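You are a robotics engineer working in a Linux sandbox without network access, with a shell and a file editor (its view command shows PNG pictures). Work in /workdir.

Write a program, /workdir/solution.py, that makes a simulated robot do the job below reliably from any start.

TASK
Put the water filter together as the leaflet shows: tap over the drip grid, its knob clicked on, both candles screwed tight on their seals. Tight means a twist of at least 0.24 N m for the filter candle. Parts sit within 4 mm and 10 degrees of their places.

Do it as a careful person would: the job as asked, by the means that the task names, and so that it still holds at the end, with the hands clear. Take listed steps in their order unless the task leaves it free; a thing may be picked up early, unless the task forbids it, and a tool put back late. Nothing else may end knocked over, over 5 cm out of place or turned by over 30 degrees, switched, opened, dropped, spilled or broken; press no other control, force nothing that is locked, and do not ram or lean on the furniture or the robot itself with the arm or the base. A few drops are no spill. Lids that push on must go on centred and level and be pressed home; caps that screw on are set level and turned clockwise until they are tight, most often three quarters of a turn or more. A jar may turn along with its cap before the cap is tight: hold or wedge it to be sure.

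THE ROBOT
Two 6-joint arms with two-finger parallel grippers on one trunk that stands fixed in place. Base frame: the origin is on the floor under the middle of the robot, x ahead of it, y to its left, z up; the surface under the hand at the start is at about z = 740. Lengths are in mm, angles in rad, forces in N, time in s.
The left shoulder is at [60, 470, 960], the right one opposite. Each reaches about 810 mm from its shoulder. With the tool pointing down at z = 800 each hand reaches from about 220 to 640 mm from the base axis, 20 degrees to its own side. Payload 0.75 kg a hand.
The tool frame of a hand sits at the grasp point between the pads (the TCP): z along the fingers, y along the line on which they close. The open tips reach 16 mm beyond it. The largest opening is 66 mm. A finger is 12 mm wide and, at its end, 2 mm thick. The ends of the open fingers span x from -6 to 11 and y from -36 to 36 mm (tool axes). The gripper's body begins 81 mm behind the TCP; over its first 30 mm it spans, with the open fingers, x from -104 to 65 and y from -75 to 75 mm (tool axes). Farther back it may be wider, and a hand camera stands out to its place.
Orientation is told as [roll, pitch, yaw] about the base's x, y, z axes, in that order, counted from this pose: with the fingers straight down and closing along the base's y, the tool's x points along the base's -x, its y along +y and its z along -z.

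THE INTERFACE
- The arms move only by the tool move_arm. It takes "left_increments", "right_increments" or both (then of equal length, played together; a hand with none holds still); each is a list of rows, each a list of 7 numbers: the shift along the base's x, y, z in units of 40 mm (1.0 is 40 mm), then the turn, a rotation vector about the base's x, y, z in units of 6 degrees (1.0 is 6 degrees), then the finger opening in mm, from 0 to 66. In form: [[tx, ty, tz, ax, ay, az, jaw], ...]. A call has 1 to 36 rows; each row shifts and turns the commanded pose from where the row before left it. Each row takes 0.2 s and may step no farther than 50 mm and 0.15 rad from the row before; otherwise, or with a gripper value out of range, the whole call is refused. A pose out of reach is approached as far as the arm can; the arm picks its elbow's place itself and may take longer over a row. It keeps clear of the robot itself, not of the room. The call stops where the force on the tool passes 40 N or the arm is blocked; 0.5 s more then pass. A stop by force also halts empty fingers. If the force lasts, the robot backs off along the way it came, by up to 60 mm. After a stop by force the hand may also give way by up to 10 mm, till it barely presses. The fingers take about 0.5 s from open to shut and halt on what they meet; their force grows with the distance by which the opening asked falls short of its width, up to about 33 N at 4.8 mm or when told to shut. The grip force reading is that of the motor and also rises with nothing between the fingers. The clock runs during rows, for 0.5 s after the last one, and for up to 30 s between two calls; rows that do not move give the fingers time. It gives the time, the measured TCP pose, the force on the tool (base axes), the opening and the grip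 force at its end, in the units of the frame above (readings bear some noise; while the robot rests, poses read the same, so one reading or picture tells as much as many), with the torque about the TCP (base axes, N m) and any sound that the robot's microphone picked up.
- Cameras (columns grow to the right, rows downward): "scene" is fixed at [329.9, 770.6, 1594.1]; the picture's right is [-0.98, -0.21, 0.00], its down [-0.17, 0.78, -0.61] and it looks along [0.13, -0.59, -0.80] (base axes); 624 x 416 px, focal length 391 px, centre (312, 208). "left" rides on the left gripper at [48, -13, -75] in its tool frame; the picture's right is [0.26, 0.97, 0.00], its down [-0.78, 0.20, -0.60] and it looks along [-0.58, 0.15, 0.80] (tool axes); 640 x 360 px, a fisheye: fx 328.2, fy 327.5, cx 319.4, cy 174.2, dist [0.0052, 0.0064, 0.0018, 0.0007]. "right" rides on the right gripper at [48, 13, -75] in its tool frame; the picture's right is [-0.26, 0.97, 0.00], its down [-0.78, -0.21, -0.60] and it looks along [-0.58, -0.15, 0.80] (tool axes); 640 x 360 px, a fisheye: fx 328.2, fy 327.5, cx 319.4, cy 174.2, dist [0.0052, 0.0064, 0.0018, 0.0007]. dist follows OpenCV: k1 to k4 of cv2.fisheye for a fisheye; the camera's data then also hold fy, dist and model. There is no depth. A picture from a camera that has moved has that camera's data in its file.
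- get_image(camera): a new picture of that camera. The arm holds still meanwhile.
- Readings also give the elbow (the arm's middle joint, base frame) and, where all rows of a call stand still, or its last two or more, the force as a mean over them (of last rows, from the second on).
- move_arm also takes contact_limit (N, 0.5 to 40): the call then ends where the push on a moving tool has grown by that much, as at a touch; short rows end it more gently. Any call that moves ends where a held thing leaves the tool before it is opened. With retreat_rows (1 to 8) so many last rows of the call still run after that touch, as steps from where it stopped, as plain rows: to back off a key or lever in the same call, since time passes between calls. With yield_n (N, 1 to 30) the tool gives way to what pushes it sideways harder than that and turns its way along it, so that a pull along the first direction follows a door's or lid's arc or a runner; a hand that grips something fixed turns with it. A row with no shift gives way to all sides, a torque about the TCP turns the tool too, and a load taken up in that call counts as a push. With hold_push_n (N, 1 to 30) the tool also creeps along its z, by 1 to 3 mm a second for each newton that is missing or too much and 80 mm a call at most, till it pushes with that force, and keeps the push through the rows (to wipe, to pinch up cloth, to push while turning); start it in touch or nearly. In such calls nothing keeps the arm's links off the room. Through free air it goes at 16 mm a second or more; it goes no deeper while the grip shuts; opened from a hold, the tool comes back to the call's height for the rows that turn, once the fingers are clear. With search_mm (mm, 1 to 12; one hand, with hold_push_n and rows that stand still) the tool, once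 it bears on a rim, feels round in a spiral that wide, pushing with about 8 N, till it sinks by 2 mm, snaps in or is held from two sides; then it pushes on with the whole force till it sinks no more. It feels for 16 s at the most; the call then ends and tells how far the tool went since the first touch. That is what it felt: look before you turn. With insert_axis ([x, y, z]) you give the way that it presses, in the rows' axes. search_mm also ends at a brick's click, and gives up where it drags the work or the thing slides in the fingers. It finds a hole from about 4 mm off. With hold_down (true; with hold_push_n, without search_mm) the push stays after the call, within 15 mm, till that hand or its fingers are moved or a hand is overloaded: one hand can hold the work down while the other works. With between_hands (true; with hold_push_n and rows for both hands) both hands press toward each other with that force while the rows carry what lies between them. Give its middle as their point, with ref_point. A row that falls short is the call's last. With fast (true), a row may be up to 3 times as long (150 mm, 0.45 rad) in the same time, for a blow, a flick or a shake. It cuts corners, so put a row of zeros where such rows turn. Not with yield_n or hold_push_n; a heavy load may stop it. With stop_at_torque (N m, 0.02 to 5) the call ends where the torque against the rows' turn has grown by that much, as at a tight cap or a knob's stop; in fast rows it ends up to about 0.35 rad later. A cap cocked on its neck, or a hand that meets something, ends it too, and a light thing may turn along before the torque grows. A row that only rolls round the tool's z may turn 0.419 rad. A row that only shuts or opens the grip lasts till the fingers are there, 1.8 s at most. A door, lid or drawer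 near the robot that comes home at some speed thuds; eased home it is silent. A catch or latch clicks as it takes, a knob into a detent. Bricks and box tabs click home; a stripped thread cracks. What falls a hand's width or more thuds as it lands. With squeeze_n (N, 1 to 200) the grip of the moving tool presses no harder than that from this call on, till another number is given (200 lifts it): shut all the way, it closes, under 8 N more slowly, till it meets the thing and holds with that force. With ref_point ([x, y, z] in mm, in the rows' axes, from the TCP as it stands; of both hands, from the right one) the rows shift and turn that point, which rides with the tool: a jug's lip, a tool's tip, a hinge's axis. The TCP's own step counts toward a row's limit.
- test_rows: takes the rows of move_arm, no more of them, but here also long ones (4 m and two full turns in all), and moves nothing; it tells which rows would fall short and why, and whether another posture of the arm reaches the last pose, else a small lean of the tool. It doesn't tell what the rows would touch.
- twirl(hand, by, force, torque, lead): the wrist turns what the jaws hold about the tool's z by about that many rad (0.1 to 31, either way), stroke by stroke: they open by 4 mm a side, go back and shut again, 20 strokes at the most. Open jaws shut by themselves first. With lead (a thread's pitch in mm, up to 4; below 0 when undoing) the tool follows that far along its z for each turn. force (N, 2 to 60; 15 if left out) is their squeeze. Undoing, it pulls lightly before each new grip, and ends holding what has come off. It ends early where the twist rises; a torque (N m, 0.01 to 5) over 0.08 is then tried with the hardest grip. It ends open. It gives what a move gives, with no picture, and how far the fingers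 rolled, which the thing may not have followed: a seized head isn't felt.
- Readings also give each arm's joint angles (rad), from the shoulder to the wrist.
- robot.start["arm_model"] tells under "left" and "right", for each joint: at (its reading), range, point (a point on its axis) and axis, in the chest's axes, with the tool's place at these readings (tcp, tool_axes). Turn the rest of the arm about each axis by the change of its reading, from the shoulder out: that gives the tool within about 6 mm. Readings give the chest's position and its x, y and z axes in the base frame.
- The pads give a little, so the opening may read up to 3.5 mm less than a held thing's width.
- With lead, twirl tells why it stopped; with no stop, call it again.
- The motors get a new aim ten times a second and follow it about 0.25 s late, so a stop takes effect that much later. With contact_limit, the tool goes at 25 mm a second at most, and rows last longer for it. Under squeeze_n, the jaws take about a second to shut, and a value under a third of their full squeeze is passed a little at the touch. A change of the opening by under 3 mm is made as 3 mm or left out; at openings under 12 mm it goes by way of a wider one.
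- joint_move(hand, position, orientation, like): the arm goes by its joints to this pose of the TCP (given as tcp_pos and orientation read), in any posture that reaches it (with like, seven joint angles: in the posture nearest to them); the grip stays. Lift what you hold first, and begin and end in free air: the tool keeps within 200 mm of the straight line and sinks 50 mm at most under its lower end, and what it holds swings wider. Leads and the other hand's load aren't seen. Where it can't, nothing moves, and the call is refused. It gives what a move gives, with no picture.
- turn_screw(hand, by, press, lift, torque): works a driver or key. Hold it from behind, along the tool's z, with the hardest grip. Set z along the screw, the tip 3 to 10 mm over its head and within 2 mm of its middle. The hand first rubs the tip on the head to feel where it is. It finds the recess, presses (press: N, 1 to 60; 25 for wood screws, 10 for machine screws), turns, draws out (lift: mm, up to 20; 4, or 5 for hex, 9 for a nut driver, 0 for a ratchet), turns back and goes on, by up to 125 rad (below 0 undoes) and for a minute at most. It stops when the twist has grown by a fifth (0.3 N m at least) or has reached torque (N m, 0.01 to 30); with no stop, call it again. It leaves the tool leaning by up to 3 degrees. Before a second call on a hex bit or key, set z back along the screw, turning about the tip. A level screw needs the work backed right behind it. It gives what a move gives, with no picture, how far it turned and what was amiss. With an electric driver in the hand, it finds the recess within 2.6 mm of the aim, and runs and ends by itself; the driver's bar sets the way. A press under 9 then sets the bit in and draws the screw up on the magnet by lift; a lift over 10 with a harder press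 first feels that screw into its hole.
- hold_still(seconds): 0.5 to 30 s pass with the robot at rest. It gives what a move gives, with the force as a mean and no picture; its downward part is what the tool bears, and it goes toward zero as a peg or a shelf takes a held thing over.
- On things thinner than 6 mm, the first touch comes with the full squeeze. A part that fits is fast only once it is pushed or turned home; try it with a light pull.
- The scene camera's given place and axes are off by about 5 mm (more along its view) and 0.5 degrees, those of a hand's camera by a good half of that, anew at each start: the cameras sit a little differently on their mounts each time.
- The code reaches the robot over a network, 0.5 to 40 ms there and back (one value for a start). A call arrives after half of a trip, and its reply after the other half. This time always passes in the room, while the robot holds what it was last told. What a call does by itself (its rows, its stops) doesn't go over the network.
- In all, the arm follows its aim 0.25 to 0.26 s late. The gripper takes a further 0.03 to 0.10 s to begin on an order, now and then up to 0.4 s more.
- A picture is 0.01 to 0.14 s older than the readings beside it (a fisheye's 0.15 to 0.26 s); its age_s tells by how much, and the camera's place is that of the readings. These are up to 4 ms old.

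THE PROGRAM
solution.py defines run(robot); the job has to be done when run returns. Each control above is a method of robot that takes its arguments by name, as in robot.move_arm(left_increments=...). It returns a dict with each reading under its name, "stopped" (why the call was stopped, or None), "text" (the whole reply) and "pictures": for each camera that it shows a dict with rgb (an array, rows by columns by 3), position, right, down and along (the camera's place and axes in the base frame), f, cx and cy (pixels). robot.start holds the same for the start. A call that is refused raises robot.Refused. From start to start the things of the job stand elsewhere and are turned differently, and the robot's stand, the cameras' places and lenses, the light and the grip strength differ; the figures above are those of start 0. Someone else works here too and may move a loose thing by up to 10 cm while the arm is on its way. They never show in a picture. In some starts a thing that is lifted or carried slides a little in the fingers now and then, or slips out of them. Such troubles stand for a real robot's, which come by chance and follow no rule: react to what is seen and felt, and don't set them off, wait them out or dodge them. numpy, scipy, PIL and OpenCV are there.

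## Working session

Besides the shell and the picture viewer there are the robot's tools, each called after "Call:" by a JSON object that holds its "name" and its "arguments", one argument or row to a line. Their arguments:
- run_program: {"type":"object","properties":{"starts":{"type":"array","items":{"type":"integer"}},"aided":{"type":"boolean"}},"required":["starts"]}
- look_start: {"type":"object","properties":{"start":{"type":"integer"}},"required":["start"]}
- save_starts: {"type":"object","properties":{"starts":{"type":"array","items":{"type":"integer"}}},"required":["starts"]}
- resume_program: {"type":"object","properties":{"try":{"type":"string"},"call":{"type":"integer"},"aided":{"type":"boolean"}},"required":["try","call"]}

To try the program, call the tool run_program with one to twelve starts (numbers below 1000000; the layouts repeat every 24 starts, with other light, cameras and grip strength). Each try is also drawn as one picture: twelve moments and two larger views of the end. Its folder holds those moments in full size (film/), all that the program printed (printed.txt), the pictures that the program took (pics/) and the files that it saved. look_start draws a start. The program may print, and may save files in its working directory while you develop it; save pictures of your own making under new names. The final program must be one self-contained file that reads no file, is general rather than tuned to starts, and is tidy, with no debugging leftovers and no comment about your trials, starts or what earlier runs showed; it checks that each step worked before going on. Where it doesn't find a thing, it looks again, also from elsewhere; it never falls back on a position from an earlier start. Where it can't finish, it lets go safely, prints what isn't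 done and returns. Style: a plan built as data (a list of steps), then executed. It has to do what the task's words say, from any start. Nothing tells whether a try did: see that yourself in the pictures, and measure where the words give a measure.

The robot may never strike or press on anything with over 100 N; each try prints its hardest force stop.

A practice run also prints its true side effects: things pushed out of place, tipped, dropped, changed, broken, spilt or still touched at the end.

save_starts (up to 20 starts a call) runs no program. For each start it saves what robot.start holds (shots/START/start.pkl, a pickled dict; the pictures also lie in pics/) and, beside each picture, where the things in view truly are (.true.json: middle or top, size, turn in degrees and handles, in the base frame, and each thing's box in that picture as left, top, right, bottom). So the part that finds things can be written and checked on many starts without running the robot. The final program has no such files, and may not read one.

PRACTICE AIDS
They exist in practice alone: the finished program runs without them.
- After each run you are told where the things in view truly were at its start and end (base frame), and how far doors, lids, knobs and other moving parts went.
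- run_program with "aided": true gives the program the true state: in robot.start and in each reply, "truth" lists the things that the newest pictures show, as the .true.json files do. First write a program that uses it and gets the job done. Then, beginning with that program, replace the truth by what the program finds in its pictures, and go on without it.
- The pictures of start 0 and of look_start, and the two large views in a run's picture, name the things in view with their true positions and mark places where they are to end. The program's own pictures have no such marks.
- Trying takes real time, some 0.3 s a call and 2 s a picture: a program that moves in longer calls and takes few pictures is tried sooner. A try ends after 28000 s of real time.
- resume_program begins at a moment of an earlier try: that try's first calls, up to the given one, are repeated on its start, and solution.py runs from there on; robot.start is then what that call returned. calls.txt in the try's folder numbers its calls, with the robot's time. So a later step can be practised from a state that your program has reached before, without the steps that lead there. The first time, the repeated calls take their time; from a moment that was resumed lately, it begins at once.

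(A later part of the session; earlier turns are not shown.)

```bash
cd /workdir; cat src/g_plan.py src/g_room.py
```

```text
# ---------------------------------------------------------------- grasps and free ways

class Trouble(Exception):
    """Something did not go as it should."""


# radius: 0 round the part's axis, else astride its rim. height: of the pinch over the foot. inset: of the pinch from
# the fingertips. width: of what is pinched. lean: the most that the fingers may lean. weight: of the part (N).
Pinch = namedtuple("Pinch", "radius height inset width lean weight squeeze", defaults=(200,))
PINCHES = {
    "stand": Pinch(92.7, 66.0, 4.0, 4, 0.80, 0.0),
    "grid": Pinch(0, 14.0, 4.5, 60, 0.55, 0.3),
    "tap tank": Pinch(86.7, 106.0, 11.0, 3, 0.66, 3.0),
    "knob": Pinch(0, 10.0, 6.5, 26, 0.55, 0.1),
    "cage": Pinch(0, 54.0, 11.0, 14, 0.66, 0.8),
    "dish": Pinch(86.2, 23.5, 8.0, 7, 0.66, 1.2),
    "cartridge": Pinch(0, 47.0, 6.0, 54, 0.66, 0.5),
    "candle tank": Pinch(86.7, 84.0, 11.0, 3, 0.66, 2.8),
    "seal": Pinch(0, 5.5, 3.5, 34, 0.40, 0.05, 8),
    "candle": Pinch(0, 56.0, 6.0, 50, 0.55, 1.6),
    "lid": Pinch(0, 34.0, 10.0, 28, 0.66, 1.2),
}
HULLS = {kind: hull_points(kind) for kind in SHAPES}
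PALM = np.array([(x, y, -81) for x in np.linspace(-45, 65, 7) for y in np.linspace(-75, 75, 9)]
                + [(x, y, z) for x in (-115, -95, -75, -55) for y in (-35, -12, 12, 35) for z in (-78, -120)]
                + [(x, y, -130) for x in (-45, 10, 65) for y in (-75, -25, 25, 75)]
                + [(x, y, -70) for x in (40, 60) for y in (-22, 0, 22)], float)
FINGER = np.vstack([np.linspace(FINGER_HULLS[0][i], FINGER_HULLS[0][j], 7) for i, j in ((1, 3), (2, 5))]
                   + [[(15.5, 31, -50), (26, 18, -50), (-28, 7, -57), (18, 33, -70)]])
FOREARM = 42.0

Grasp = namedtuple("Grasp", "hand bearing side lean")
Move = namedtuple("Move", "cost grasp target")
NO_MOVE = Move(np.inf, None, None)
LEANS = (0, 0.13, -0.13, 0.26, -0.26, 0.39, 0.52, 0.65, 0.78)


def hand_points(opening):
    return np.vstack([*on_fingers(FINGER, opening), PALM])


def forearm_points(links):
    return np.vstack([np.linspace(links.elbow, links.wrist, 9), links.tool.out([0, 0, -160])])


def gap_for(kind):
    """The opening with which the fingers go to a part."""
    return min(66.0, PINCHES[kind].width + 18.0)


def loose_for(kind):
    """The opening with which they let it go."""
    return min(66.0, PINCHES[kind].width + 8.0)


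def tool_on(kind, pose, grasp):
    """The tool's pose for a grasp of a part that stands upright at pose; bearing counts in the room."""
    pinch = PINCHES[kind]
    R = tool_axes(grasp.bearing + grasp.side * np.pi / 2, grasp.lean)
    point = pose.p + pinch.radius * level(grasp.bearing) + pinch.height * UP
    return Pose(point - R @ [2.5, 0, 16 - pinch.inset], R)


def effort(hand, tool):
    """How awkward a tool pose is for an arm; infinite where it cannot be had."""
    q = joints_for(hand, tool)
    if not within_range(q):
        return np.inf
    return (max(0, 0.95 - q[2]) * 3.5) ** 2 + (max(0, 0.7 - q[4]) * 4) ** 2 + (q[3] / 1.5) ** 2 + (q[5] / 2.4) ** 2


def stances(hand, kind, pose, lean, offset, lift):
    """Effort, grasp and tool pose for each way to hold a part at this pose, and so much higher, with this lean."""
    found = []
    for side, k in product((-1, 1) if PINCHES[kind].radius else (1,), range(24)):
        grasp = Grasp(hand, k * np.pi / 12 + offset, side, lean)
        tool = tool_on(kind, pose, grasp)
        cost = effort(hand, tool.up(lift))
        if cost < np.inf and (cost := max(cost, effort(hand, tool))) < np.inf:
            found.append((cost, grasp, tool))
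    return found


def drawn_in(hand, tool):
    """The tool pose, brought towards the shoulder as far as is needed to reach it."""
    w = tool.p - TOOL * tool.R[:, 2] - shoulder_of(hand)
    excess = np.hypot(w[0], w[1]) - np.sqrt(max(592 ** 2 - w[2] ** 2, 200 ** 2))
    return tool.moved(-max(excess, 0) * level(bearing(w)))


def line(a, b, step=12.0):
    d = a.to(b)
    n = int(max(np.linalg.norm(d[:3]), 200 * np.linalg.norm(d[3:])) / step) + 2
    return [a.moved(t * d[:3], t * d[3:]) for t in np.linspace(0, 1, n)]


def paced(hand, path, step):
    """Joint angles along a path, spaced for a gentle start and a gentle end."""
    tools = [chain(hand, q).tool for q in path]
    strides = [a.to(b) for a, b in zip(tools, tools[1:])]
    way = np.r_[0, np.cumsum([max(np.linalg.norm(d[:3]), 180 * np.linalg.norm(d[3:]), 1e-6) for d in strides])]
    stops = [0.0]
    while stops[-1] < way[-1]:
        stops.append(stops[-1] + min(step, 5 + stops[-1], 2.5 + 0.4 * (way[-1] - stops[-1])))
    return list(np.array([np.interp(stops[1:], way, column) for column in np.array(path).T]).T)


class Space:
    """Distances between a hand, with what it holds, and everything else."""

    def __init__(self, world):
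        self.world = world

    def arm_points(self, hand, q, opening):
        c = self.world.links(hand, q)
        return np.vstack([c.tool.out(hand_points(opening))[::3], forearm_points(c)])

    def clearance(self, hand, tools, opening, load=None, skip=(), places=None):
        """The least gap at these tool poses. load is a kind and its pose in the tool; places replaces the parts'."""
        local = hand_points(opening)
        gap = min(40.0, min(tool.out(local[2 * len(FINGER):])[:, 2].min() for tool in tools) - TABLE)
        if load:
            local = np.vstack([local, load[1].out(HULLS[load[0]])])
        bodies = [(np.vstack([tool.out(local) for tool in tools]), 0),
                  (np.vstack([forearm_points(chain(hand, joints_for(hand, tool))) for tool in tools]), FOREARM)]
        if places is None:
            places = {p: self.world.pose(p) for p in self.world.parts if self.world.holder[p] != hand}
        for part, pose in places.items():
            for points, girth in bodies if part not in skip else ():
                kind, q, within = kind_of(part), pose.into(points), gap + girth
                near = (q[:, 2] < HEIGHT[kind] + within) & (np.hypot(q[:, 0], q[:, 1]) < EXTENT[kind] + within)
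                if near.any():
                    gap = min(gap, distance_to(kind, q[near]).min() - girth)
        return gap

    def gap_to_other_arm(self, hand, qs):
        other = self.world.arms[other_than(hand)]
        theirs = cKDTree(self.arm_points(other.hand, other.q, other.width))
        return min(theirs.query(self.arm_points(hand, q, 40))[0].min() for q in qs) - 45

    def route(self, hand, goal):
        """Legs of joint angles that lead to the goal: straight there, or up, across and down."""
        world, arm = self.world, self.world.arms[hand]
        part, start = world.held_by(hand), world.pose(hand)
        load, opening = part and (kind_of(part), world.value[part]), max(arm.width, arm.jaw)
        if not within_range(world.readings_for(hand, goal) * 0.995 + [0, 0, 0.03, 0, 0, 0]):
            raise Trouble("a pose is out of reach")
        wanted = min(16, self.clearance(hand, [start], opening, load) - 1, self.clearance(hand, [goal], opening, load) - 1)
        routes = []
        for height in min(start.p[2], goal.p[2]) + np.array([-1, 0, 25, 50, 85, 120, 160, 200, 250, 300, 350]):
            a, b = (drawn_in(hand, end.up(max(0, height - end.p[2]))) for end in (start, goal))
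            if height == min(start.p[2], goal.p[2]):
                a, b = (drawn_in(hand, end.up(max(start.p[2], goal.p[2]) - end.p[2])) for end in (start, goal))
            qa, qb = world.readings_for(hand, a), world.readings_for(hand, b)
            legs = [[world.readings_for(hand, t) for t in line(start, a)],
                    list(np.linspace(qa, qb, int(np.abs(qb - qa).max() / 0.04 + np.linalg.norm(a.p - b.p) / 30) + 2)),
                    [world.readings_for(hand, t) for t in line(b, goal)]]
            across = [world.links(hand, q).tool for q in legs[1]]
            ends = self.clearance(hand, line(start, a) + line(b, goal), opening, load) - wanted
            far = np.linalg.norm(a.p[:2] - b.p[:2]) > 60
            middle = self.clearance(hand, across, opening, load) - (16 if far else wanted)
            floor = min(t.out(load[1].out(HULLS[load[0]]) if load else [[0, 0, 16]])[:, 2].min() for t in across) - TABLE
            margin = min(ends, middle, floor - 15 * far, self.gap_to_other_arm(hand, sum(legs, [])[::2]))
            routes.append((margin, [leg for leg in legs if np.abs(leg[-1] - leg[0]).max() > 0.002]))
            if margin >= 0:
                break
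        margin, legs = max(routes, key=lambda r: r[0])
        if margin < -12:
            raise Trouble("there is no free way")
        return legs

    def outlook(self, hand, point, distance, heading=None):
        """A tool pose in free air from which the hand's camera shows this point above the fingers."""
        mount, options = self.world.value[hand, "mount"], []
        sight = mount.out(distance * unit(np.array([0, -0.22, 1])))
        for k, lean in product(range(24), (-0.4, -0.2, 0, 0.2, 0.4, 0.6)):
            R = tool_axes(k * np.pi / 12, lean)
            tool = Pose(point - R @ sight, R)
            away = 0 if heading is None else wrap(k * np.pi / 12 - heading) ** 2
            options.append((effort(hand, tool) + 3 * lean ** 2 + away, tool))
        for cost, tool in sorted(options, key=lambda o: o[0]):
            if cost < np.inf and self.clearance(hand, [tool], 66) > 25:
                return tool
        return None

    def cramp(self, hand, part, tool, opening, places):
        """A cost for how near the open hand comes to other things on its way down to this pose."""
        last, way = (self.clearance(hand, [tool.up(h) for h in heights], opening, skip=[part], places=places)
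                     for heights in ((0,), (10, 25, 45)))
        return np.inf if min(last, way) < 1.5 else (max(0, 14 - min(last + 6, way)) / 7) ** 2

    def best_move(self, part, source, target, turns=None, places=None, lift=35, most_lean=0.7):
        """The cheapest way to take a part at source and set it at target.

        turns lists the turns about the upright that the part may be given; None allows any.
        """
        kind, options = kind_of(part), []
        for hand, lean in product(SIDES, [a for a in LEANS if abs(a) <= min(most_lean, PINCHES[kind].lean)]):
            takes = stances(hand, kind, source, lean, 0, 35)
            for angle in turns or [0] if takes else ():
                for (c1, g1, t1), (c2, g2, t2) in product(takes, stances(hand, kind, target, lean, angle, lift)):
                    twist = abs(wrap(g2.bearing - g1.bearing - angle))
                    if g1.side == g2.side and (turns is None or twist < 0.01):
                        blind = bool(PINCHES[kind].radius) and g1.side != SIDES[hand]
                        options.append((c1 + c2 + 4 * lean ** 2 + 0.1 * twist + blind, g1, t1, g2, t2))
        best, cramps = NO_MOVE, {}
        for cost, g1, t1, g2, t2 in sorted(options, key=lambda o: o[0]):
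            if cost >= best.cost:
                break
            for end, g, t, opening in ((0, g1, t1, gap_for(kind)), (1, g2, t2, loose_for(kind))):
                if cost < best.cost:
                    if (end, g) not in cramps:
                        cramps[end, g] = self.cramp(g.hand, part, t, opening, places)
                    cost += cramps[end, g]
            if cost < best.cost:
                best = Move(cost, g1, Pose(target.p, about_z(source.yaw + g2.bearing - g1.bearing)))
        return best


def other_than(hand):
    return "left" if hand == "right" else "right"


# ---------------------------------------------------------------- room on the table

# on: the part that takes it. at: its foot in that part's frame. entry: how far above its seat the two first meet.
# drop: how far above its seat it is let go. push: with which it is seated (N). lean: the most that the fingers may
# lean there. yaws: the ways it may face, counted from the tray (None: any).
Seat = namedtuple("Seat", "on at entry drop push lean yaws", defaults=(None,))
SEATS = {
    "grid": Seat("stand", (TAP, 0, 5.8), 9, 3, 0.0, 0.4),
    "tap tank": Seat("stand", (0, 0, 61.8), 10, 0, 3.0, 0.7, (0,)),
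    "knob": Seat("tap tank", (TAP, 0, 48.0), 10, 0, 3.0, 0.4),
    "cage": Seat("tap tank", (0, 0, 11.8), 22, 0, 2.0, 0.3),
    "dish": Seat("tap tank", (0, 0, 110.0), 8, 0, 2.0, 0.7),
    "cartridge": Seat("dish", (0, 0, -28.0), 44, 8, 0.0, 0.7),
    "candle tank": Seat("dish", (0, 0, 24.0), 8, 0, 3.0, 0.6, (np.pi / 2, -np.pi / 2)),
    "seal 1": Seat("candle tank", (STUD, 0, 11.7), 30, 14, 0.0, 0.2),
    "seal 2": Seat("candle tank", (-STUD, 0, 11.7), 30, 14, 0.0, 0.2),
    "candle 1": Seat("candle tank", (STUD, 0, 20.5), 21, 9.5, 3.0, 0.2),
    "candle 2": Seat("candle tank", (-STUD, 0, 20.5), 21, 9.5, 3.0, 0.2),
    "lid": Seat("candle tank", (0, 0, 85.2), 10, 0, 2.0, 0.4),
}
WORK_SPOT = (390.0, -112.0)
FARTHEST_PLACE = 690.0
HANDY = 6.0


class Room:
    """Plans where things must stand so that the stand can be drawn within reach of both hands and built upon."""

    def __init__(self, world, space):
        self.world, self.space, self.table = world, space, None
        self.fitted, self.drawn = [], False

    def loose(self):
        return [part for part in SEATS if part not in self.fitted]

    def work_spot(self):
        stand = self.world.pose("stand")
        return stand if self.drawn else Pose([max(WORK_SPOT[0], self.table.front + 85), WORK_SPOT[1], TABLE], stand.R)

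    def next_pull(self):
        """A pinch at the leading point of the stand's lip, and how far towards the work spot that hand can draw it."""
        stand = self.world.pose("stand")
        way = self.work_spot().p - stand.p
        grasps = [Grasp(hand, bearing(way), side, lean) for hand, side, lean in product(SIDES, (-1, 1), LEANS)]
        for share in (1.0, 0.85, 0.7, 0.5, 0.3):
            ends = [end.up(z) for end in (stand, stand.moved(share * way)) for z in (0, 30)]
            cost, grasp = min((max(effort(g.hand, tool_on("stand", end, g)) for end in ends) + 4 * g.lean ** 2, g)
                              for g in grasps)
            if cost < HANDY - 1.5:
                return grasp, ends[-1].p
        raise Trouble("the stand is out of reach")

    def lane(self):
        """The discs that the stand and its tray will pass over, with their margins."""
        ways = [self.work_spot()] if self.drawn else line(self.world.pose("stand"), self.work_spot(), 25)
        return [(middle, radius + (15 if radius > 50 else 25)) for pose in ways for middle, radius in discs("stand", pose)]

    def places_when(self, part):
        """Where everything will be once it is this part's turn, and its seat then."""
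        places = {p: self.world.pose(p) for p in self.world.parts}
        if part != "grid":
            places["stand"] = self.work_spot()
        for name, seat in SEATS.items():
            pose = Pose(places[seat.on].out(seat.at), places["stand"].R @ about_z((seat.yaws or [0])[0]))
            if name == part:
                return places, pose
            if name not in self.fitted or not self.drawn:
                places[name] = pose

    def way_to_seat(self, part, source, moving=()):
        places, target = self.places_when(part)
        places = {p: pose for p, pose in places.items() if p not in moving or list(SEATS).index(p) < list(SEATS).index(part)}
        seat = SEATS[part]
        turns = seat.yaws and [wrap(places["stand"].yaw + yaw - source.yaw) for yaw in seat.yaws]
        return self.space.best_move(part, source, target.up(seat.drop), turns, places, seat.entry - seat.drop + 8, seat.lean)

    def in_lane(self, part):
        lane = self.lane()
        return any(gaps_to(middle, lane) < radius for middle, radius in discs(part, self.world.pose(part)))

    def misplaced(self):
        """The loose parts that are in the stand's way, or out of reach for their step; the largest first."""
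        parts = [p for p in self.loose() if self.in_lane(p)]
        parts += [p for p in self.loose() if p not in parts and self.way_to_seat(p, self.world.pose(p), parts).cost > HANDY]
        return sorted(parts, key=lambda p: -RADIUS[kind_of(p)])

    def free_points(self, part, taken, least):
        """Points on the table where the part has room, and how much."""
        radius = EXTENT[kind_of(part)]
        edge = 22 + 0.8 * radius
        x, y = np.meshgrid(np.arange(self.table.front + edge, FARTHEST_PLACE, 15),
                           np.arange(self.table.right + edge, self.table.left - edge, 15))
        points = np.column_stack([x.ravel(), y.ravel()])
        room = gaps_to(points, taken) - radius
        return points[room > least], room[room > least]

    def covered(self, parts):
        return [disc for p in parts for disc in discs(p, self.world.pose(p))]

    def place_for(self, part, moving, reserved):
        """A place out of the stand's way from which the part can be fitted; parts that are moving may be there now."""
        world, source = self.world, self.world.pose(part)
        others = [p for p in world.parts if p != part]
        taken = self.covered([p for p in others if p not in moving]) + reserved + [(m, r - 15) for m, r in self.lane()]
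        points, room = self.free_points(part, taken, 20)
        user = min(SIDES, key=lambda h: np.linalg.norm(self.work_spot().p - shoulder_of(h)))
        if part in ("tap tank", "dish", "knob"):
            user = other_than(user)
        reach = np.linalg.norm(points - shoulder_of(user)[:2], axis=1) - PINCHES[kind_of(part)].radius
        beside = np.linalg.norm(points - self.work_spot().p[:2], axis=1)
        blocked = gaps_to(points, self.covered(others)) - EXTENT[kind_of(part)] < 20
        cost = (np.maximum(reach - (560 if RADIUS[kind_of(part)] < 50 else 590), 0) / 25 + np.maximum(300 - reach, 0) / 40
                + np.maximum(205 - beside, 0) / 15 + np.maximum(45 - room, 0) / 12 + blocked
                + np.linalg.norm(points - source.p[:2], axis=1) / 150)
        for _ in range(12 if len(points) else 0):
            i = cost.argmin()
            place = Pose([*points[i], TABLE], source.R)
            if cost[i] < np.inf and self.way_to_seat(part, place, moving).cost < HANDY - 1:
                return place, blocked[i]
            cost[np.linalg.norm(points - points[i], axis=1) < 35] = np.inf
        return None, True

    def move_to(self, part, place):
        """The move that takes a part to a place, or else to where the other hand can take it over."""
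        source = self.world.pose(part)
        move = lambda a, b: self.space.best_move(part, a, b, [0] if part in ("tap tank", "candle tank") else None)
        direct = move(source, place)
        if direct.cost < HANDY:
            return direct
        points, room = self.free_points(part, self.covered([p for p in self.world.parts if p != part]), 15)
        reach = np.max([np.linalg.norm(points - shoulder_of(h)[:2], axis=1) for h in SIDES], axis=0)
        for i in np.argsort(reach + 2 * np.maximum(35 - room, 0))[:40:4]:
            first = move(source, Pose([*points[i], TABLE]))
            if first.cost < HANDY and move(first.target, place).cost < HANDY:
                return first
        return direct

    def next_move(self, parts):
        """The first of these parts that can be shifted now, and its move."""
        reserved = []
        for k, part in enumerate(parts):
            place, blocked = self.place_for(part, parts[k + 1:], reserved)
            move = NO_MOVE if blocked else self.move_to(part, place)
            if move.grasp:
                return part, move
            reserved += discs(part, place) if place else []
        raise Trouble(f"there is no place for the {parts[0]}")
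```

```bash
cd /workdir; cat src/h_moves.py src/i_skills.py src/j_job.py
```

```text
# ---------------------------------------------------------------- moving the hands

class Mover:
    """Moves the tools to true poses."""

    def __init__(self, robot):
        self.robot = robot
        self.arms = {hand: Arm(robot, hand) for hand in SIDES}
        self.world = World(robot, self.arms)
        self.space = Space(self.world)

    def rest_pose(self, hand):
        return Pose([330, 470 * SIDES[hand], 1010], tool_axes(0.0))

    def follow(self, hand, path, **options):
        reply = self.arms[hand].follow(path, **options)
        if reply["stopped"]:
            raise Trouble(f"the {hand} hand was stopped ({reply['stopped']})")
        return reply

    def travel(self, hand, goal):
        step = 28 if self.world.held_by(hand) else 42
        path = [q for leg in self.space.route(hand, goal) for q in paced(hand, leg, step)]
        if path:
            self.follow(hand, path, learn=0.7)

    def slide(self, hand, goal, step=15.0, learn=0.7, **options):
        path = [self.world.readings_for(hand, tool) for tool in line(self.world.pose(hand), goal)]
        return self.follow(hand, paced(hand, [self.arms[hand].q] + path[1:], step), learn=learn, **options)

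    def settle(self, hand, goal, tolerance=0.7, point=(0, 0, 10), tries=4):
        """Corrects the tool's pose until a point of it (tool frame) is that near its place."""
        for _ in range(tries):
            tool = self.world.pose(hand)
            miss = goal.out(point) - tool.out(point)
            if np.linalg.norm(miss * [1, 1, 0.5]) < tolerance and np.linalg.norm(tool.to(goal)[3:]) < 0.012:
                return
            self.slide(hand, goal)

    def rest(self, hand):
        self.travel(hand, self.rest_pose(hand))
        self.arms[hand].reset(self.world.readings_for(hand, self.rest_pose(hand)))

    def use(self, hand):
        """Gets the other hand out of this one's way."""
        other = other_than(hand)
        if np.linalg.norm(self.world.pose(other).p - self.rest_pose(other).p) > 40:
            self.rest(other)

    def bear(self, hand, weight):
        part = self.world.held_by(hand)
        lever = self.world.pose(part).p - self.world.pose(hand).p if part else np.zeros(3)
        self.arms[hand].load = weight * np.r_[UP, np.cross(lever, UP)]


# ---------------------------------------------------------------- keeping the parts in sight

PARTS = ["stand", *SEATS]
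OUTLOOKS = {"left": [(340, 250), (590, 400), (330, 560)], "right": [(340, -20), (570, -170), (330, -360)]}
ON_TABLE = (SEARCH_X > 225) & (SEARCH_X < 800) & (SEARCH_Y > -600) & (SEARCH_Y < 900)


class Scout(Mover):
    """Finds the parts, and finds them again when they are not where they were."""

    def __init__(self, robot):
        super().__init__(robot)
        self.room = Room(self.world, self.space)
        self.doubted = set()

    def look(self, camera, view=None):
        """Corrects the belief by a new picture, and notes the parts that it fails to show."""
        seen = self.world.fit(view or self.world.take(camera))
        for part, sighting in seen.items():
            if sighting.samples > 20 and sighting.match < 0.2:
                self.doubted.add(part)
            elif sighting.samples > 10 and sighting.match > 0.45:
                self.doubted.discard(part)
        return seen

    def chart(self, camera, view=None):
        view = view or self.world.take(camera)
        self.look(camera, view)
        return Chart(view)

    def go_and_see(self, hand, point, distance=400.0, heading=None):
        """Turns a hand's camera on a point; tells whether that could be done."""
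        tool = self.space.outlook(hand, np.array([*point, TABLE][:3], float), distance, heading)
        if tool is not None:
            self.use(hand)
            self.arms[hand].jaw = 66.0
            self.travel(hand, tool)
        return tool is not None

    def adopt(self, charts, parts):
        """Searches the pictures for these parts and notes those that are found; tells which are not."""
        world, missing = self.world, list(parts)
        known = [(kind_of(p), world.pose(p)) for p in world.parts if p not in parts]
        for find in search(charts, [kind_of(p) for p in parts], known, ON_TABLE):
            part = next(p for p in missing if kind_of(p) == find.kind)
            missing.remove(part)
            self.doubted.discard(part)
            if part not in world.parts or np.linalg.norm(world.pose(part).to(find.pose) * [1, 1, 0, 0, 0, 100]) > 8:
                world.put_on_table(part, find.pose.p, find.pose.yaw, 4)
        world.forget(missing)
        return missing

    def survey(self):
        """Looks over the table with all three cameras, measures how they sit, and finds every part."""
        for hand, arm in self.arms.items():
            arm.reset(joints_for(hand, self.rest_pose(hand)))
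        self.adopt([self.chart("scene")], ["stand", "dish", "lid"])
        charts = []
        for hand, points in OUTLOOKS.items():
            measured = False
            for point in points:
                if self.go_and_see(hand, point):
                    view = self.world.take(hand)
                    measured = measured or self.world.measure_mount(hand, view)
                    charts.append(self.chart(hand, view))
        charts.append(self.chart("scene"))
        self.room.table = table_from([chart.table_votes() for chart in charts])
        self.seek(self.adopt(charts, PARTS), charts)

    def seek(self, parts, charts=()):
        """Looks for lost parts: from where the cameras are, then near where they were, then all over the table."""
        last = [self.world.pose(p).p[:2] for p in parts if p in self.world.parts]
        nearer = lambda point: min(SIDES, key=lambda h: np.linalg.norm(shoulder_of(h)[:2] - point))
        stops = [(nearer(point), point - [40, 0], None) for point in last]
        stops += [(hand, point, heading) for heading in (None, 1.2, -1.2) for hand in SIDES for point in OUTLOOKS[hand]]
        self.world.forget(parts)
        charts = list(charts)
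        for hand, point, heading in stops if parts else ():
            if not self.world.held_by(hand) and self.go_and_see(hand, point, 360, heading):
                charts = charts[-5:] + [self.chart(hand), self.chart("scene")]
                parts = self.adopt(charts, parts)
                if not parts:
                    break
        if parts:
            raise Trouble(f"the {' and the '.join(parts)} cannot be found")


# ---------------------------------------------------------------- handling the parts

STAND_DRAG = 1.5


def press(force):
    return np.r_[-force * UP, 0, 0, 0]


def pinched(kind, in_tool):
    """A part's pose in the tool once the pads have centred and squared it."""
    pinch = PINCHES[kind]
    point = in_tool.out([0, 0, pinch.height])
    point[1] -= np.sign(point[1]) * pinch.radius
    axis = in_tool.R[:, 2]
    square = turn(np.cross(axis, unit(axis * [1, 0, 1])))
    return Pose(square @ (in_tool.p - point) + point * [1, 0, 1], square @ in_tool.R)


class Handler(Scout):
    """Takes parts up and sets them down."""

    def confirm(self, hand, part):
        """Looks whether a loose part is still where it was."""
        self.world.loosen(part, spread(3, 0, 0, 0.03))
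        seen = self.look(hand).get(part, UNSEEN)
        if seen.samples > 10 and seen.match < 0.35:
            self.doubted.add(part)
            raise Trouble(f"the {part} is not where it was")

    def take_hold(self, part, grasp):
        world, hand, kind = self.world, grasp.hand, kind_of(part)
        arm, pinch = self.arms[hand], PINCHES[kind]
        over = HEIGHT[kind] - pinch.height + pinch.inset
        tool = lambda height: tool_on(kind, world.pose(part), grasp).up(height)
        arm.jaw = gap_for(kind)
        self.travel(hand, drawn_in(hand, tool(over + 25)))
        self.confirm(hand, part)
        self.slide(hand, tool(over + 5))
        self.settle(hand, tool(over + 5), 1.5, tries=2)
        self.slide(hand, tool(0), step=7)
        self.settle(hand, tool(0), 1.3, tries=3)
        arm.grip(0, squeeze_n=pinch.squeeze)
        if not pinch.width - 4.5 < arm.width < pinch.width + 4.5 or arm.width < 1.2:
            raise Trouble(f"the {hand} hand has missed the {part}")

    def pick(self, part, grasp):
        world, hand, kind = self.world, grasp.hand, kind_of(part)
        self.take_hold(part, grasp)
        world.hold(part, hand, pinched(kind, world.pose(hand).inv() @ world.pose(part)))
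        self.bear(hand, PINCHES[kind].weight)
        self.slide(hand, drawn_in(hand, world.pose(hand).up(22)), step=8, learn=0.3)
        self.see_held(hand, 1.0)

    def see_held(self, hand, doubt):
        """Measures how a part lies in the fingers."""
        part = self.world.held_by(hand)
        swing = doubt * (0.04 if PINCHES[kind_of(part)].radius else 0.012)
        self.world.loosen(part, np.diag(np.square([1.5 * doubt, 0.3 * doubt, 1.5 * doubt, swing / 2, swing, swing])))
        return self.look(hand)

    def tool_for(self, part, pose):
        return pose @ self.world.value[part].inv()

    def let_go(self, hand):
        world, arm, part = self.world, self.arms[hand], self.world.held_by(hand)
        arm.load = np.zeros(6)
        arm.relax(loose_for(kind_of(part)) if part else min(66.0, arm.width + 10))
        if part:
            world.put(part, world.pose(part), spread(1.5, 2.5, 0.02, 0.02), on=hand)

    def back_off(self, hand, height=45.0):
        self.slide(hand, drawn_in(hand, self.world.pose(hand).up(height)), step=10, learn=0.3)

    def set_down(self, part, target):
        world, hand = self.world, self.world.holder[part]
        self.travel(hand, drawn_in(hand, self.tool_for(part, target).up(18)))
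        self.slide(hand, self.tool_for(part, target), step=5, learn=0, wrench=press(1.5))
        standing = world.pose(part)
        self.let_go(hand)
        world.put_on_table(part, standing.p, standing.yaw, 3)
        self.back_off(hand)
        self.confirm(hand, part)

    def carry(self, part, move):
        self.pick(part, move.grasp)
        self.set_down(part, move.target)

    def seat_of(self, part):
        return self.world.pose(SEATS[part].on).out(SEATS[part].at)

    def offer(self, part, facing):
        """Brings a held part to just above its seat."""
        world, hand, entry = self.world, self.world.holder[part], SEATS[part].entry
        above = lambda height: self.tool_for(part, Pose(self.seat_of(part), facing).up(entry + height))
        self.travel(hand, drawn_in(hand, above(20)))
        self.see_held(hand, 0.5)
        self.slide(hand, above(6), step=7)
        self.see_held(hand, 0.1)
        self.settle(hand, above(4), 0.7, world.value[part].p)

    def lower(self, part, facing, push):
        hand = self.world.holder[part]
        return self.slide(hand, self.tool_for(part, Pose(self.seat_of(part), facing).up(SEATS[part].drop)), step=4, learn=0, wrench=press(push))

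    def misfit(self, part):
        """How far a part is beside and above its seat."""
        d = self.world.pose(part).p - self.seat_of(part)
        return np.hypot(d[0], d[1]), d[2]

    def drag(self, grasp, spot, riders):
        """Pulls the stand over the table by its lip, with the parts that ride on it."""
        world, hand = self.world, grasp.hand
        self.take_hold("stand", grasp)
        start, stand = world.pose(hand), world.pose("stand")
        way = np.r_[spot[:2] - stand.p[:2], 0]
        self.arms[hand].load = np.r_[STAND_DRAG * unit(way), 0, 0, 0]
        try:
            self.slide(hand, start.moved(way), step=14, learn=0)
        finally:
            self.let_go(hand)
            moved = world.pose(hand) @ start.inv() @ stand
            world.put_on_table("stand", moved.p, moved.yaw, 6)
            for part in riders:
                world.put(part, world.pose("stand") @ stand.inv() @ world.pose(part), spread(1, 0.3, 0.002, 0.01), on="stand")
        self.back_off(hand)
        self.look(hand)


# ---------------------------------------------------------------- the job

class Job(Handler):
    """The steps of the plan."""

    def shift_first(self, parts):
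        part, move = self.room.next_move(parts)
        self.use(move.grasp.hand)
        self.carry(part, move)

    def make_room(self):
        for _ in range(24):
            parts = self.room.misplaced()
            if not parts:
                return
            self.shift_first(parts)
        raise Trouble("the table could not be cleared")

    def draw_stand(self):
        for _ in range(5):
            if np.linalg.norm(self.room.work_spot().p - self.world.pose("stand").p) < 14:
                self.room.drawn = True
                return
            grasp, spot = self.room.next_pull()
            self.use(grasp.hand)
            self.drag(grasp, spot, self.room.fitted)
        raise Trouble("the stand does not come to the work spot")

    def fetch(self, part):
        """Takes a part up in a way that serves for its seat; tells the hand and the way the part is to face there."""
        for _ in range(3):
            move = self.room.way_to_seat(part, self.world.pose(part))
            if move.cost < HANDY + 2:
                self.use(move.grasp.hand)
                self.pick(part, move.grasp)
                return move.grasp.hand, move.target.R
            self.shift_first([part])
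        raise Trouble(f"the {part} cannot be brought within reach")
```

```bash
cd /workdir; cat dev/harness.py dev/x2.py dev/r.py dev/x1.py dev/show.sh dev/fake.py dev/t3.py dev/t4.py dev/util.py dev/common.py; ls runs
```

```text
# ======== dev harness
import pickle, time, os, traceback
exec(open('/workdir/dev/util.py').read())
LOG=open('dev.txt','w'); T0=time.time()
def log(*a):
    LOG.write(f'{time.time()-T0:4.0f} #{Rec.n} '+' '.join(str(x) for x in a)+'\n'); LOG.flush()
class Rec:
    n=0; truth=None
    def __init__(s,r): s.r=r; s.start=r.start; s.Refused=r.Refused; s.calls=[]; Rec.truth=r.start.get('truth')
    def __getattr__(s,name):
        def f(**k):
            o=getattr(s.r,name)(**k); Rec.n+=1; Rec.last=o
            if name=='get_image': Rec.truth=o.get('truth'); Rec.pic=o['pictures'][k['camera']]
            s.calls.append((name,k,{a:b for a,b in o.items() if a not in('pictures','truth')}))
            extra=[l for l in o.get('text','').split('\n') if not l.startswith(('left_','right_','clock','chest','left joints','right joints')) and l.strip()] if name!='get_image' else []
            if extra: log('   TEXT',name,' | '.join(extra)[:400])
            return o
        return f
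NF=[0]
_fit=World.fit
def fit(self,view,parts=None):
    NF[0]+=1; before={p:self.pose(p) for p in self.parts}; c0=self.frame(view.camera)[0]; v0=dict(self.value)
    snap=dict(value=dict(self.value),index=dict(self.index),cov=self.cov.astype(np.float64),holder=dict(self.holder),arms={h:(a.q,a.sense,a.width) for h,a in self.arms.items()},pic=Rec.pic,camera=view.camera,parts=parts,truth=Rec.truth)
    enc=lambda v:('P',v.p,v.R) if isinstance(v,Pose) else v
    snap['value']={k:enc(v) for k,v in snap['value'].items()}
    os.makedirs('snap',exist_ok=True); pickle.dump(snap,open(f'snap/{NF[0]}.pkl','wb'))
    seen=_fit(self,view,parts); d=c0.to(view.pose); tr=truth_things(Rec.truth or []); out=[]
    for p,x in seen.items():
        P=self.pose(p); e=''; c=[t for k,t in tr if k==kind_of(p)]
        if c:
            t=min(c,key=lambda t:np.linalg.norm(t.p-P.p)); h=HEIGHT[kind_of(p)]/2; ee=P.out([0,0,h])-t.out([0,0,h]); e=' e%.1f,%.1f,%.1f'%tuple(ee)
            if t.true_tilt or P.tilt>0.015: e+=' t%.1f/%d'%(np.degrees(P.tilt),t.true_tilt)
        mv=np.linalg.norm(v0[p].p-self.value[p].p)
        if self.holder[p] or mv>0.4 or (x.match<0.4 and x.samples>15) or P.p[2]>745 or p=='stand': out.append(f"{p}{'*' if self.holder[p] else ''}:{x.samples:.0f}/{x.match:.2f} m{mv:.1f}{e}")
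    log(f'  look{NF[0]}',view.camera[0],np.round(d[:3],1),np.round(d[3:]*1e3),'; '.join(out))
    return seen
World.fit=fit
_follow=Arm.follow
def follow(self,path,**k):
    r=_follow(self,path,**k); a=chain(self.hand,path[-1]).tool; d=a.to(chain(self.hand,self.q).tool)
    log('  mv',self.hand[0],len(path),np.round(a.p).astype(int),'err',np.round(d[:3],1),np.round((self.q-path[-1])*1e3).astype(int),'F',np.round(self.force).astype(int),'w',self.width,'push' if k.get('wrench') is not None else '',r['stopped'] or '')
    return r
Arm.follow=follow
def traced(cls,*names):
    for n in names:
        def w(f,n=n):
            def g(self,*a,**k):
                log(n.upper(),*[(np.round(x.p).astype(int) if isinstance(x,Pose) else x) for x in a]); return f(self,*a,**k)
            return g
        if hasattr(cls,n): setattr(cls,n,w(getattr(cls,n)))
def seed_truth(W,truth):
    T={}
    for k,p in truth_things(truth):
        n=k if k not in('seal','candle') else k+(' 2' if k+' 1' in T else ' 1'); T[n]=p; W.put_on_table(n,p.p[:2],p.yaw,1.0)
def enc(v):
    if isinstance(v,Pose): return {'__P':(v.p,v.R)}
    if isinstance(v,dict): return {k:enc(x) for k,x in v.items()}
    if isinstance(v,list): return [enc(x) for x in v]
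    return v
def dec(v):
    if isinstance(v,dict): return Pose(*v['__P']) if '__P' in v else {k:dec(x) for k,x in v.items()}
    if isinstance(v,list): return [dec(x) for x in v]
    return v
SKIP=('robot','arms','world','space','room')
def save_state(s,tag=''):
    os.makedirs('state',exist_ok=True); f=lambda o:enc({k:v for k,v in o.__dict__.items() if k not in SKIP})
    pickle.dump(dict(job=f(s),world=f(s.world),arms={h:f(a) for h,a in s.arms.items()},nf=NF[0],room={k:(tuple(v) if k=='table' else v) for k,v in f(s.room).items()}),open(f'state/{Rec.n}.pkl','wb')); log('=== STATE',Rec.n,tag)
def load_state(cls,r,run,call):
    d=pickle.load(open(f'/workdir/runs/{run}/state/{call}.pkl','rb')); s=cls.__new__(cls); s.__dict__.update(dec(d['job'])); s.robot=r; s.arms={}
    for h,a in d['arms'].items(): A=Arm.__new__(Arm); A.__dict__.update(dec(a)); A.robot=r; s.arms[h]=A
    W=World.__new__(World); W.__dict__.update(dec(d['world'])); W.robot=r; W.arms=s.arms; s.world=W; s.space=Space(W); s.room=Room(W,s.space); s.room.__dict__.update(dec(d['room'])); s.room.table=Table(*s.room.table); Rec.n=call; NF[0]=d['nf']
    return s
def tr_dump(*kinds):
    for t in Rec.truth or []:
        if NAMES.get(t['name']) in kinds: log('   TRUE',t['name'],t['centre'],t['yaw'],t['tilt'],t['foot_top_z'])

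_search=search
def search(charts,wanted,known,allowed):
    t=time.time(); F=_search(charts,wanted,known,allowed); log('SEARCH',len(charts),f'{time.time()-t:.0f}s',wanted if len(wanted)<5 else '','; '.join(f'{f.kind} {f.score:.2f} {f.pose.p[:2].round()} {f.pose.yaw:.2f}' for f in F)); return F
class X(Job):
    def attempt(s,f,*a):
        for k in range(3):
            try:
                s.look('scene'); s.seek([p for p in s.doubted if p in s.room.loose()]); return f(*a)
            except Trouble as e:
                log('TROUBLE',e)
                for h in SIDES:
                    if s.world.held_by(h): raise
                    if s.world.pose(h).p[2]<930: s.let_go(h); s.back_off(h,70)
    def fit(s,part,release=True):
        W=s.world; S=SEATS[part]
        h,s.facing=s.fetch(part); s.offer(part,s.facing); log('misfit',s.misfit(part)); save_state(s,'offered '+part)
        s.lower(part,s.facing,S.push); log('misfit',s.misfit(part)); s.look(h); tr_dump(kind_of(part),kind_of(S.on)); log('misfit',s.misfit(part))
        if release: s.finish(part)
    def finish(s,part):
        W=s.world; h=W.holder[part]; s.room.fitted.append(part); D=SEATS[part].drop
        s.let_go(h); W.value[part]=W.value[part].up(-D); s.back_off(h,45+(50 if part=='cage' or SEATS[part].on=='candle tank' else 0)); s.look(h); tr_dump(kind_of(part),kind_of(SEATS[part].on)); log('misfit',s.misfit(part)); save_state(s,'fitted '+part)
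    def steady(s,part,hand,side,force):
        pose=s.world.pose(part); options=[]
        for lean in LEANS:
            for cost,grasp,tool in stances(hand,part,pose,lean,0,35) if lean<=PINCHES[part].lean else ():
                options.append((cost+4*lean**2+2*wrap(grasp.bearing-side)**2,grasp,tool))
        for cost,grasp,tool in sorted(options,key=lambda o:o[0])[:60]:
            gap=s.space.gap_to_other_arm(hand,[joints_for(hand,tool.up(h)) for h in (0,40)])
            if gap>0 and s.space.cramp(hand,part,tool,gap_for(part),None)<3: break
        else: raise Trouble('no hold')
        log('STEADY',cost,grasp,gap)
        s.take_hold(part,grasp)
        s.slide(hand,s.world.pose(hand),learn=0,wrench=press(force))
    def knob(s):
        W=s.world; part='knob'
        h,s.facing=s.fetch(part); o=other_than(h)
        s.offer(part,s.facing); log('misfit',s.misfit(part))
        s.steady('tap tank',o,W.pose('tap tank').yaw+np.pi,8); s.look(h); tr_dump('knob','tap tank')
        for F in (4,14,20,26):
            r=s.lower(part,s.facing,F); log('F',F,s.misfit(part),r.get('heard')); s.look(h); tr_dump('knob','tap tank')
            if r.get('heard'): break
        s.let_go(h); s.room.fitted.append(part); s.back_off(h); s.let_go(o); s.back_off(o); s.look(h); tr_dump('knob','tap tank'); log('misfit',s.misfit(part)); save_state(s,'fitted knob')
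traced(X,'pick','fit','offer','lower','let_go','drag','set_down')
def run(robot):
    r=Rec(robot); s=load_state(X,r,'015_start0',477); W=s.world; h='right'; A=s.arms[h]; part='candle 1'
    def st(tag,look=False):
        T=W.pose(h)
        log(tag,T.p.round(1),'q6 %.3f'%A.q[5],'lag %.0f'%(1000*(joints_for(h,A.aim)[5]-A.q[5])),'Tz %.3f'%A.torque[2],'F',A.force.round(),'w',A.width,Rec.last['right_finger_force'],Rec.last['clock'])
        if look: W.take(h); tr_dump('candle','candle tank')
    try:
        z=W.pose('tap tank').p[2]
        for p,dz in (('dish',110),('cartridge',82),('candle tank',133.3)):
            P=W.pose(p); W.put(p,Pose([*(P.out([0,0,20])[:2]+[1,1]),z+dz],about_z(P.yaw)),spread(1.5,0.3,0.001,0.02))
        for p in ('seal 1','seal 2'): W.put(p,Pose(s.seat_of(p)),spread(1,0.5,0.001,0.02),on='candle tank')
        SEATS['candle 1']=SEATS['candle 2']
        s.slide(h,W.pose(h).up(17),step=8); s.look(h)
        s.offer(part,s.facing); s.lower(part,s.facing,4); st('lowered',True); log(s.misfit(part))
        A.load=np.zeros(6); A.relax(56); W.put(part,Pose(s.seat_of(part)).up(9.5),spread(0.5,1,0.003,0.1),on='candle tank'); turned=0
        for k in range(6):
            A.roll(-2.8-A.q[5]); st('back'); W.loosen_together(['candle tank',part,'seal 1','seal 2'],spread(0.7,0,0,0.015)); W.loosen(part,spread(0.2,0.5,0,0)); s.look(h); log(s.misfit(part))
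            T=W.pose(h); G=Pose(W.pose(part).p+[0,0,52+16],tool_axes(bearing(-T.R[:,0]))); log('off',T.to(G).round(3)); s.settle(h,G,1.2,tries=2)
            A.grip(0,squeeze_n=200); s.slide(h,W.pose(h),learn=0,wrench=press(10)); st('gripped'); save_state(s,'gripped'); z0=W.pose(h).p[2]
            n=1 if k<2 else 3 if k<3 else 19
            for j in range(n):
                A.roll(5.6/n); turned+=5.6/n; st('turn %.2f'%turned,j==n-1 or abs(A.torque[2])>0.15)
                if abs(A.torque[2])>0.15: break
            if abs(A.torque[2])>0.15: break
            W.value[part]=W.value[part].up(W.pose(h).p[2]-z0); A.relax(56)
        save_state(s,'turned')
        for j in range(14):
            A.roll(0.08); turned+=0.08; st('turn %.2f'%turned,j%3==2)
            if abs(A.torque[2])>0.6: break
    except Exception: log(traceback.format_exc())
class X(Mover):
    def begin(s):
        for h in ('right','left'): s.arms[h].reset(joints_for(h,s.rest_pose(h)))
        v=s.world.take('scene'); seed_truth(s.world,Rec.truth); s.world.fit(v)
        for h in SIDES:
            s.travel(h,Pose([400,300*SIDES[h],1000],tool_axes(-0.5*SIDES[h])))
            v,ok=s.world.calibrate_camera(h); log('mount',ok); s.world.fit(v)
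            s.travel(h,Pose([420,200*SIDES[h],960],tool_axes(-0.5*SIDES[h]+1.0,0.2))); s.world.look(h); s.rest(h)
    def pick(s,part,g,lift=25):
        W=s.world; h=g.hand; k=kind_of(part); arm=s.arms[h]; pin=PINCHES[k]
        tool=lambda: tool_on(k,W.pose(part),g)
        over=HEIGHT[k]-pin.height+pin.inset
        arm.jaw=gap_for(k); s.travel(h,drawn_in(h,tool().up(over+30))); W.loosen(part,spread(3,0,0,0.02)); W.look(h)
        s.slide(h,tool().up(over+4)); s.settle(h,tool().up(over+4)); W.look(h); s.settle(h,tool().up(over+3))
        s.slide(h,tool(),step=6); s.settle(h,tool(),1.0,tries=2)
        inh=W.pose(h).inv()@W.pose(part); arm.grip(0,squeeze_n=pin.squeeze); log('gripped',arm.width,inh.p)
        W.hold(part,h,inh); W.loosen(part,spread(1.5,1.0,0.03,0.03)); W.look(h)
        if lift:
            s.bear(h,pin.weight); s.slide(h,W.pose(h).up(lift),step=8); W.loosen(part,spread(1.0,1.0,0.05,0.03)); W.look(h)
            log('in hand',W.value[part].p,inh.to(W.value[part])[3:]*57.3,'lead',arm.lead*1e3)
    def tool_for(s,part,target):
        W=s.world; return target@W.value[part].inv()
    def upright(s,part,p,yaw=None):
        R=s.world.pose(part).R; R=turn(np.cross(R[:,2],UP))@R
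        return Pose(p,R if yaw is None else about_z(yaw))
    def release(s,part,h,rise=45):
        W=s.world; k=kind_of(part); P=W.pose(part); s.arms[h].grip(min(66,PINCHES[k].width+9)); W.put(part,P,spread(1.5,2,0.03,0.03),on=h); s.bear(h,0)
        s.slide(h,drawn_in(h,W.pose(h).up(rise)),step=10); W.look(h)
    def park(s,part,xy,hands=SIDES):
        W=s.world; tg=Pose([*xy,TABLE]); c,g1,g2=s.space.best_grasps(part,W.pose(part),tg,hands=hands); log('grasp',c,g1,g2); h=g1.hand
        s.pick(part,g1); T=s.upright(part,tg.p); T=T.moved(0,[0,0,g2.bearing-g1.bearing]); goal=s.tool_for(part,T)
        s.travel(h,goal.up(20)); s.slide(h,goal.up(-1.5),step=5,learn=0); s.release(part,h)
        W.put_on_table(part,W.pose(part).p,W.pose(part).yaw,2); W.look(h)
traced(X,'pick','park','release')
def run(robot):
    r=Rec(robot); s=X(r); W=s.world
    try:
        s.begin()
        s.park('lid',(450,-455)); s.park('candle 1',(585,-440)); s.park('seal 1',(480,-320)); s.park('seal 2',(400,-320)); s.rest('right')
        s.park('tap tank',W.pose('tap tank').p[:2]+[-5,10]); s.park('dish',W.pose('dish').p[:2]+[0,20])
        s.park('cartridge',W.pose('cartridge').p[:2]+[0,20]); s.park('knob',W.pose('knob').p[:2]+[0,20]); s.rest('left')
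        s.park('candle tank',W.pose('candle tank').p[:2]+[-5,-10])
    except Exception: log(traceback.format_exc())
    pickle.dump(r.calls,open('calls.pkl','wb'))
#!/bin/bash
# show.sh [run] [regex to drop]
d=$(ls -d /workdir/runs/${1:-*}* | tail -1); echo $d
sed 's/np.float64//g; s/\(\.[0-9][0-9]\)[0-9][0-9][0-9]*/\1/g' $d/dev.txt | grep -v '^ \[' | grep -Ev "${2:-zzzz}" | cut -c1-${3:-230}
# kinematic stand-in for the robot: perfect tracking, no pictures
exec(open('/workdir/dev/common.py').read())
np.set_printoptions(suppress=True,linewidth=220,precision=2)
TABLES={14:Table(232,-398,900),18:Table(232,-515,790)}
class Fake:
    class Refused(Exception): pass
    def __init__(s,shot):
        s.start=pickle.load(open(f'/workdir/shots/{shot}/start.pkl','rb')); s.q={h:np.delete(s.start[h+'_joint angles'],2) for h in SIDES}
        s.aim={h:chain(h,s.q[h]-sag(s.q[h])).tool for h in SIDES}; s.w={h:66. for h in SIDES}; s.n=0; s.job=None; s.short=0
    def reply(s):
        s.n+=1; o={'stopped':None,'text':''}
        for h in SIDES:
            T=chain(h,s.q[h]).tool
            o.update({h+'_width':s.w[h],h+'_wrist_force':[0,0,0],h+'_wrist_torque':[0,0,0],h+'_tcp_pos':T.p,h+'_orientation':Rotation.from_matrix(T.R@DOWN).as_euler('xyz'),h+'_joint angles':np.insert(s.q[h],2,0)})
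        return o
    def joint_move(s,hand,position,orientation,like):
        s.aim[hand]=Pose(position,Rotation.from_euler('xyz',orientation).as_matrix()@DOWN); q=joints_for(hand,s.aim[hand]); s.q[hand]=q+sag(q); return s.reply()
    def move_arm(s,**k):
        for h in SIDES:
            for r in k.get(h+'_increments',[]):
                s.aim[h]=s.aim[h].moved(np.array(r[:3])*40,np.radians(np.array(r[3:6])*6)); s.w[h]=r[6]
                if np.linalg.norm(chain(h,joints_for(h,s.aim[h])).tool.p-s.aim[h].p)>1: s.short+=1
            if h+'_increments' in k:
                s.q[h]=s.job.arms[h].want.copy() if hasattr(s.job.arms[h],'want') else s.q[h]
                if s.w[h]==0:
                    W=s.job.world; t=W.pose(h).out([2.5,0,10])
                    p=min(W.parts,key=lambda p:abs(np.hypot(*W.pose(p).into(t)[:2])-PINCHES[kind_of(p)].radius)+abs(W.pose(p).into(t)[2]-PINCHES[kind_of(p)].height)); s.w[h]=PINCHES[kind_of(p)].width
        return s.reply()
_f=Arm.follow
def follow(self,path,**k):
    self.want=path[-1]; return _f(self,path,**k)
Arm.follow=follow
_r=Arm.reset
def reset(self,q):
    _r(self,q); self.want=self.q
Arm.reset=reset
Scout.look=lambda s,camera,view=None:{p:Sighting(100,0.7) for p in s.world.parts}
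def seed(W,shot):
    T={}
    for k,p in shot_truth(shot):
        n=k if k not in('seal','candle') else k+(' 2' if k+' 1' in T else ' 1'); T[n]=p; W.put_on_table(n,p.p[:2],p.yaw,1.0)
    return len(T)
exec(open('/workdir/dev/fake.py').read())
for shot in map(int,sys.argv[1:]):
    r=Fake(shot); s=Handler(r); r.job=s; W=s.world; n=seed(W,shot); room=s.room; room.table=TABLES.get(shot%24,Table(285,-548,750))
    if n<13: print(shot,'incomplete'); continue
    t=time.time(); print('==',shot,room.next_pull())
    m=room.way_to_seat('grid',W.pose('grid')); print('grid',m.cost,m.grasp); room.fitted.append('grid'); W.put('grid',W.pose('stand')@Pose(SEATS['grid'].at),np.eye(6)*1e-6)
    try:
        for it in range(14):
            ps=room.misplaced()
            if not ps: break
            p,m=room.next_move(ps); print(' ',ps,p,W.pose(p).p[:2].round(),'->',m.target.p[:2].round(),m.grasp.hand,m.grasp.lean,round(m.cost,1)); W.put_on_table(p,m.target.p,m.target.yaw,1)
    except Trouble as e: print('TROUBLE',e,ps)
    print('  '+'; '.join(f'{p} {m.cost:.1f} {m.grasp and m.grasp.hand[0]} {m.grasp and m.grasp.lean}' for p in room.loose() for m in [room.way_to_seat(p,W.pose(p))]),round(time.time()-t))
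exec(open('/workdir/dev/fake.py').read())
log=print; save_state=tr_dump=lambda *a:None; traced=lambda *a:None
exec(open('/workdir/dev/x2.py').read())
for shot in map(int,sys.argv[1:]):
    r=Fake(shot); s=X(r); r.job=s; W=s.world; seed(W,shot); s.room.table=TABLES.get(shot%24,Table(285,-548,750))
    for h in ('right','left'): s.arms[h].reset(joints_for(h,s.rest_pose(h)))
    s.fit('grid'); s.make_room(); s.draw_stand()
    for p in list(SEATS)[1:]: print(p,r.n,r.short); s.fit(p)
np.set_printoptions(suppress=True,linewidth=220,precision=2)
NAMES={'filter stand':'stand','drip grid':'grid','tap tank':'tap tank','stone cage':'cage','middle dish':'dish','carbon cartridge':'cartridge','candle tank':'candle tank','filter lid':'lid','rubber seal':'seal','tap knob':'knob','filter candle':'candle'}
def truth_things(tr):
    out=[]
    for t in tr:
        if t['name'] not in NAMES: continue
        k=NAMES[t['name']]; y=np.radians(t['yaw']); p=np.array(t['centre'],float); p[2]-=t['size'][2]/2
        if not t['tilt']: p[2]=t['foot_top_z'][0]
        if k in('stand','tap tank'):
            y-=np.pi/2; p-=level(y)*(34 if k=='stand' else 26)
        P=Pose(p,about_z(y)); P.true_tilt=t['tilt']; out.append((k,P))
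    return out
def shot_truth(s):
    tr={}
    for f in glob.glob(f'/workdir/shots/{s}/pics/*.true.json'):
        for t in json.load(open(f))['things']: tr[tuple(t['centre'])]=t
    return truth_things(tr.values())
def overlay(v,bodies,s=1.5,gain=1.2):
    im=np.clip(cv2.resize(v.rgb[:,:,::-1],None,fx=s,fy=s,interpolation=cv2.INTER_CUBIC)*gain,0,255).astype(np.uint8)
    for c in cv2.findContours(v.free.copy(),cv2.RETR_LIST,cv2.CHAIN_APPROX_NONE)[0]: cv2.polylines(im,[(c*s).astype(np.int32)],True,(255,0,255),1)
    for k in range(len(bodies)):
        e=edges_of(v,bodies,k)
        if not len(e.uv): continue
        r,w=likeliest(*peaks(v,e,3),0*e.uv[:,0],0.8)
        for (a,b),ww in zip(e.uv,w): cv2.circle(im,(int(round((a+.5)*s-.5)),int(round((b+.5)*s-.5))),1,(0,255,0) if ww>0.5 else (0,0,255),-1)
    return im
import pickle,glob,sys,os,json,time
for f in sorted(glob.glob('/workdir/src/[a-z]_*.py')): exec(compile(open(f).read(),f,'exec'))
exec(open('/workdir/dev/util.py').read())
002_start1
004_start0
005_start0
006_start0
007_start0
007_start1
007_start2
008_start0
009_start0
010_start0
011_start0
012_start0
013_start0
014_start0
015_start0
016_start0
017_start0
018_start0
019_start0
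```

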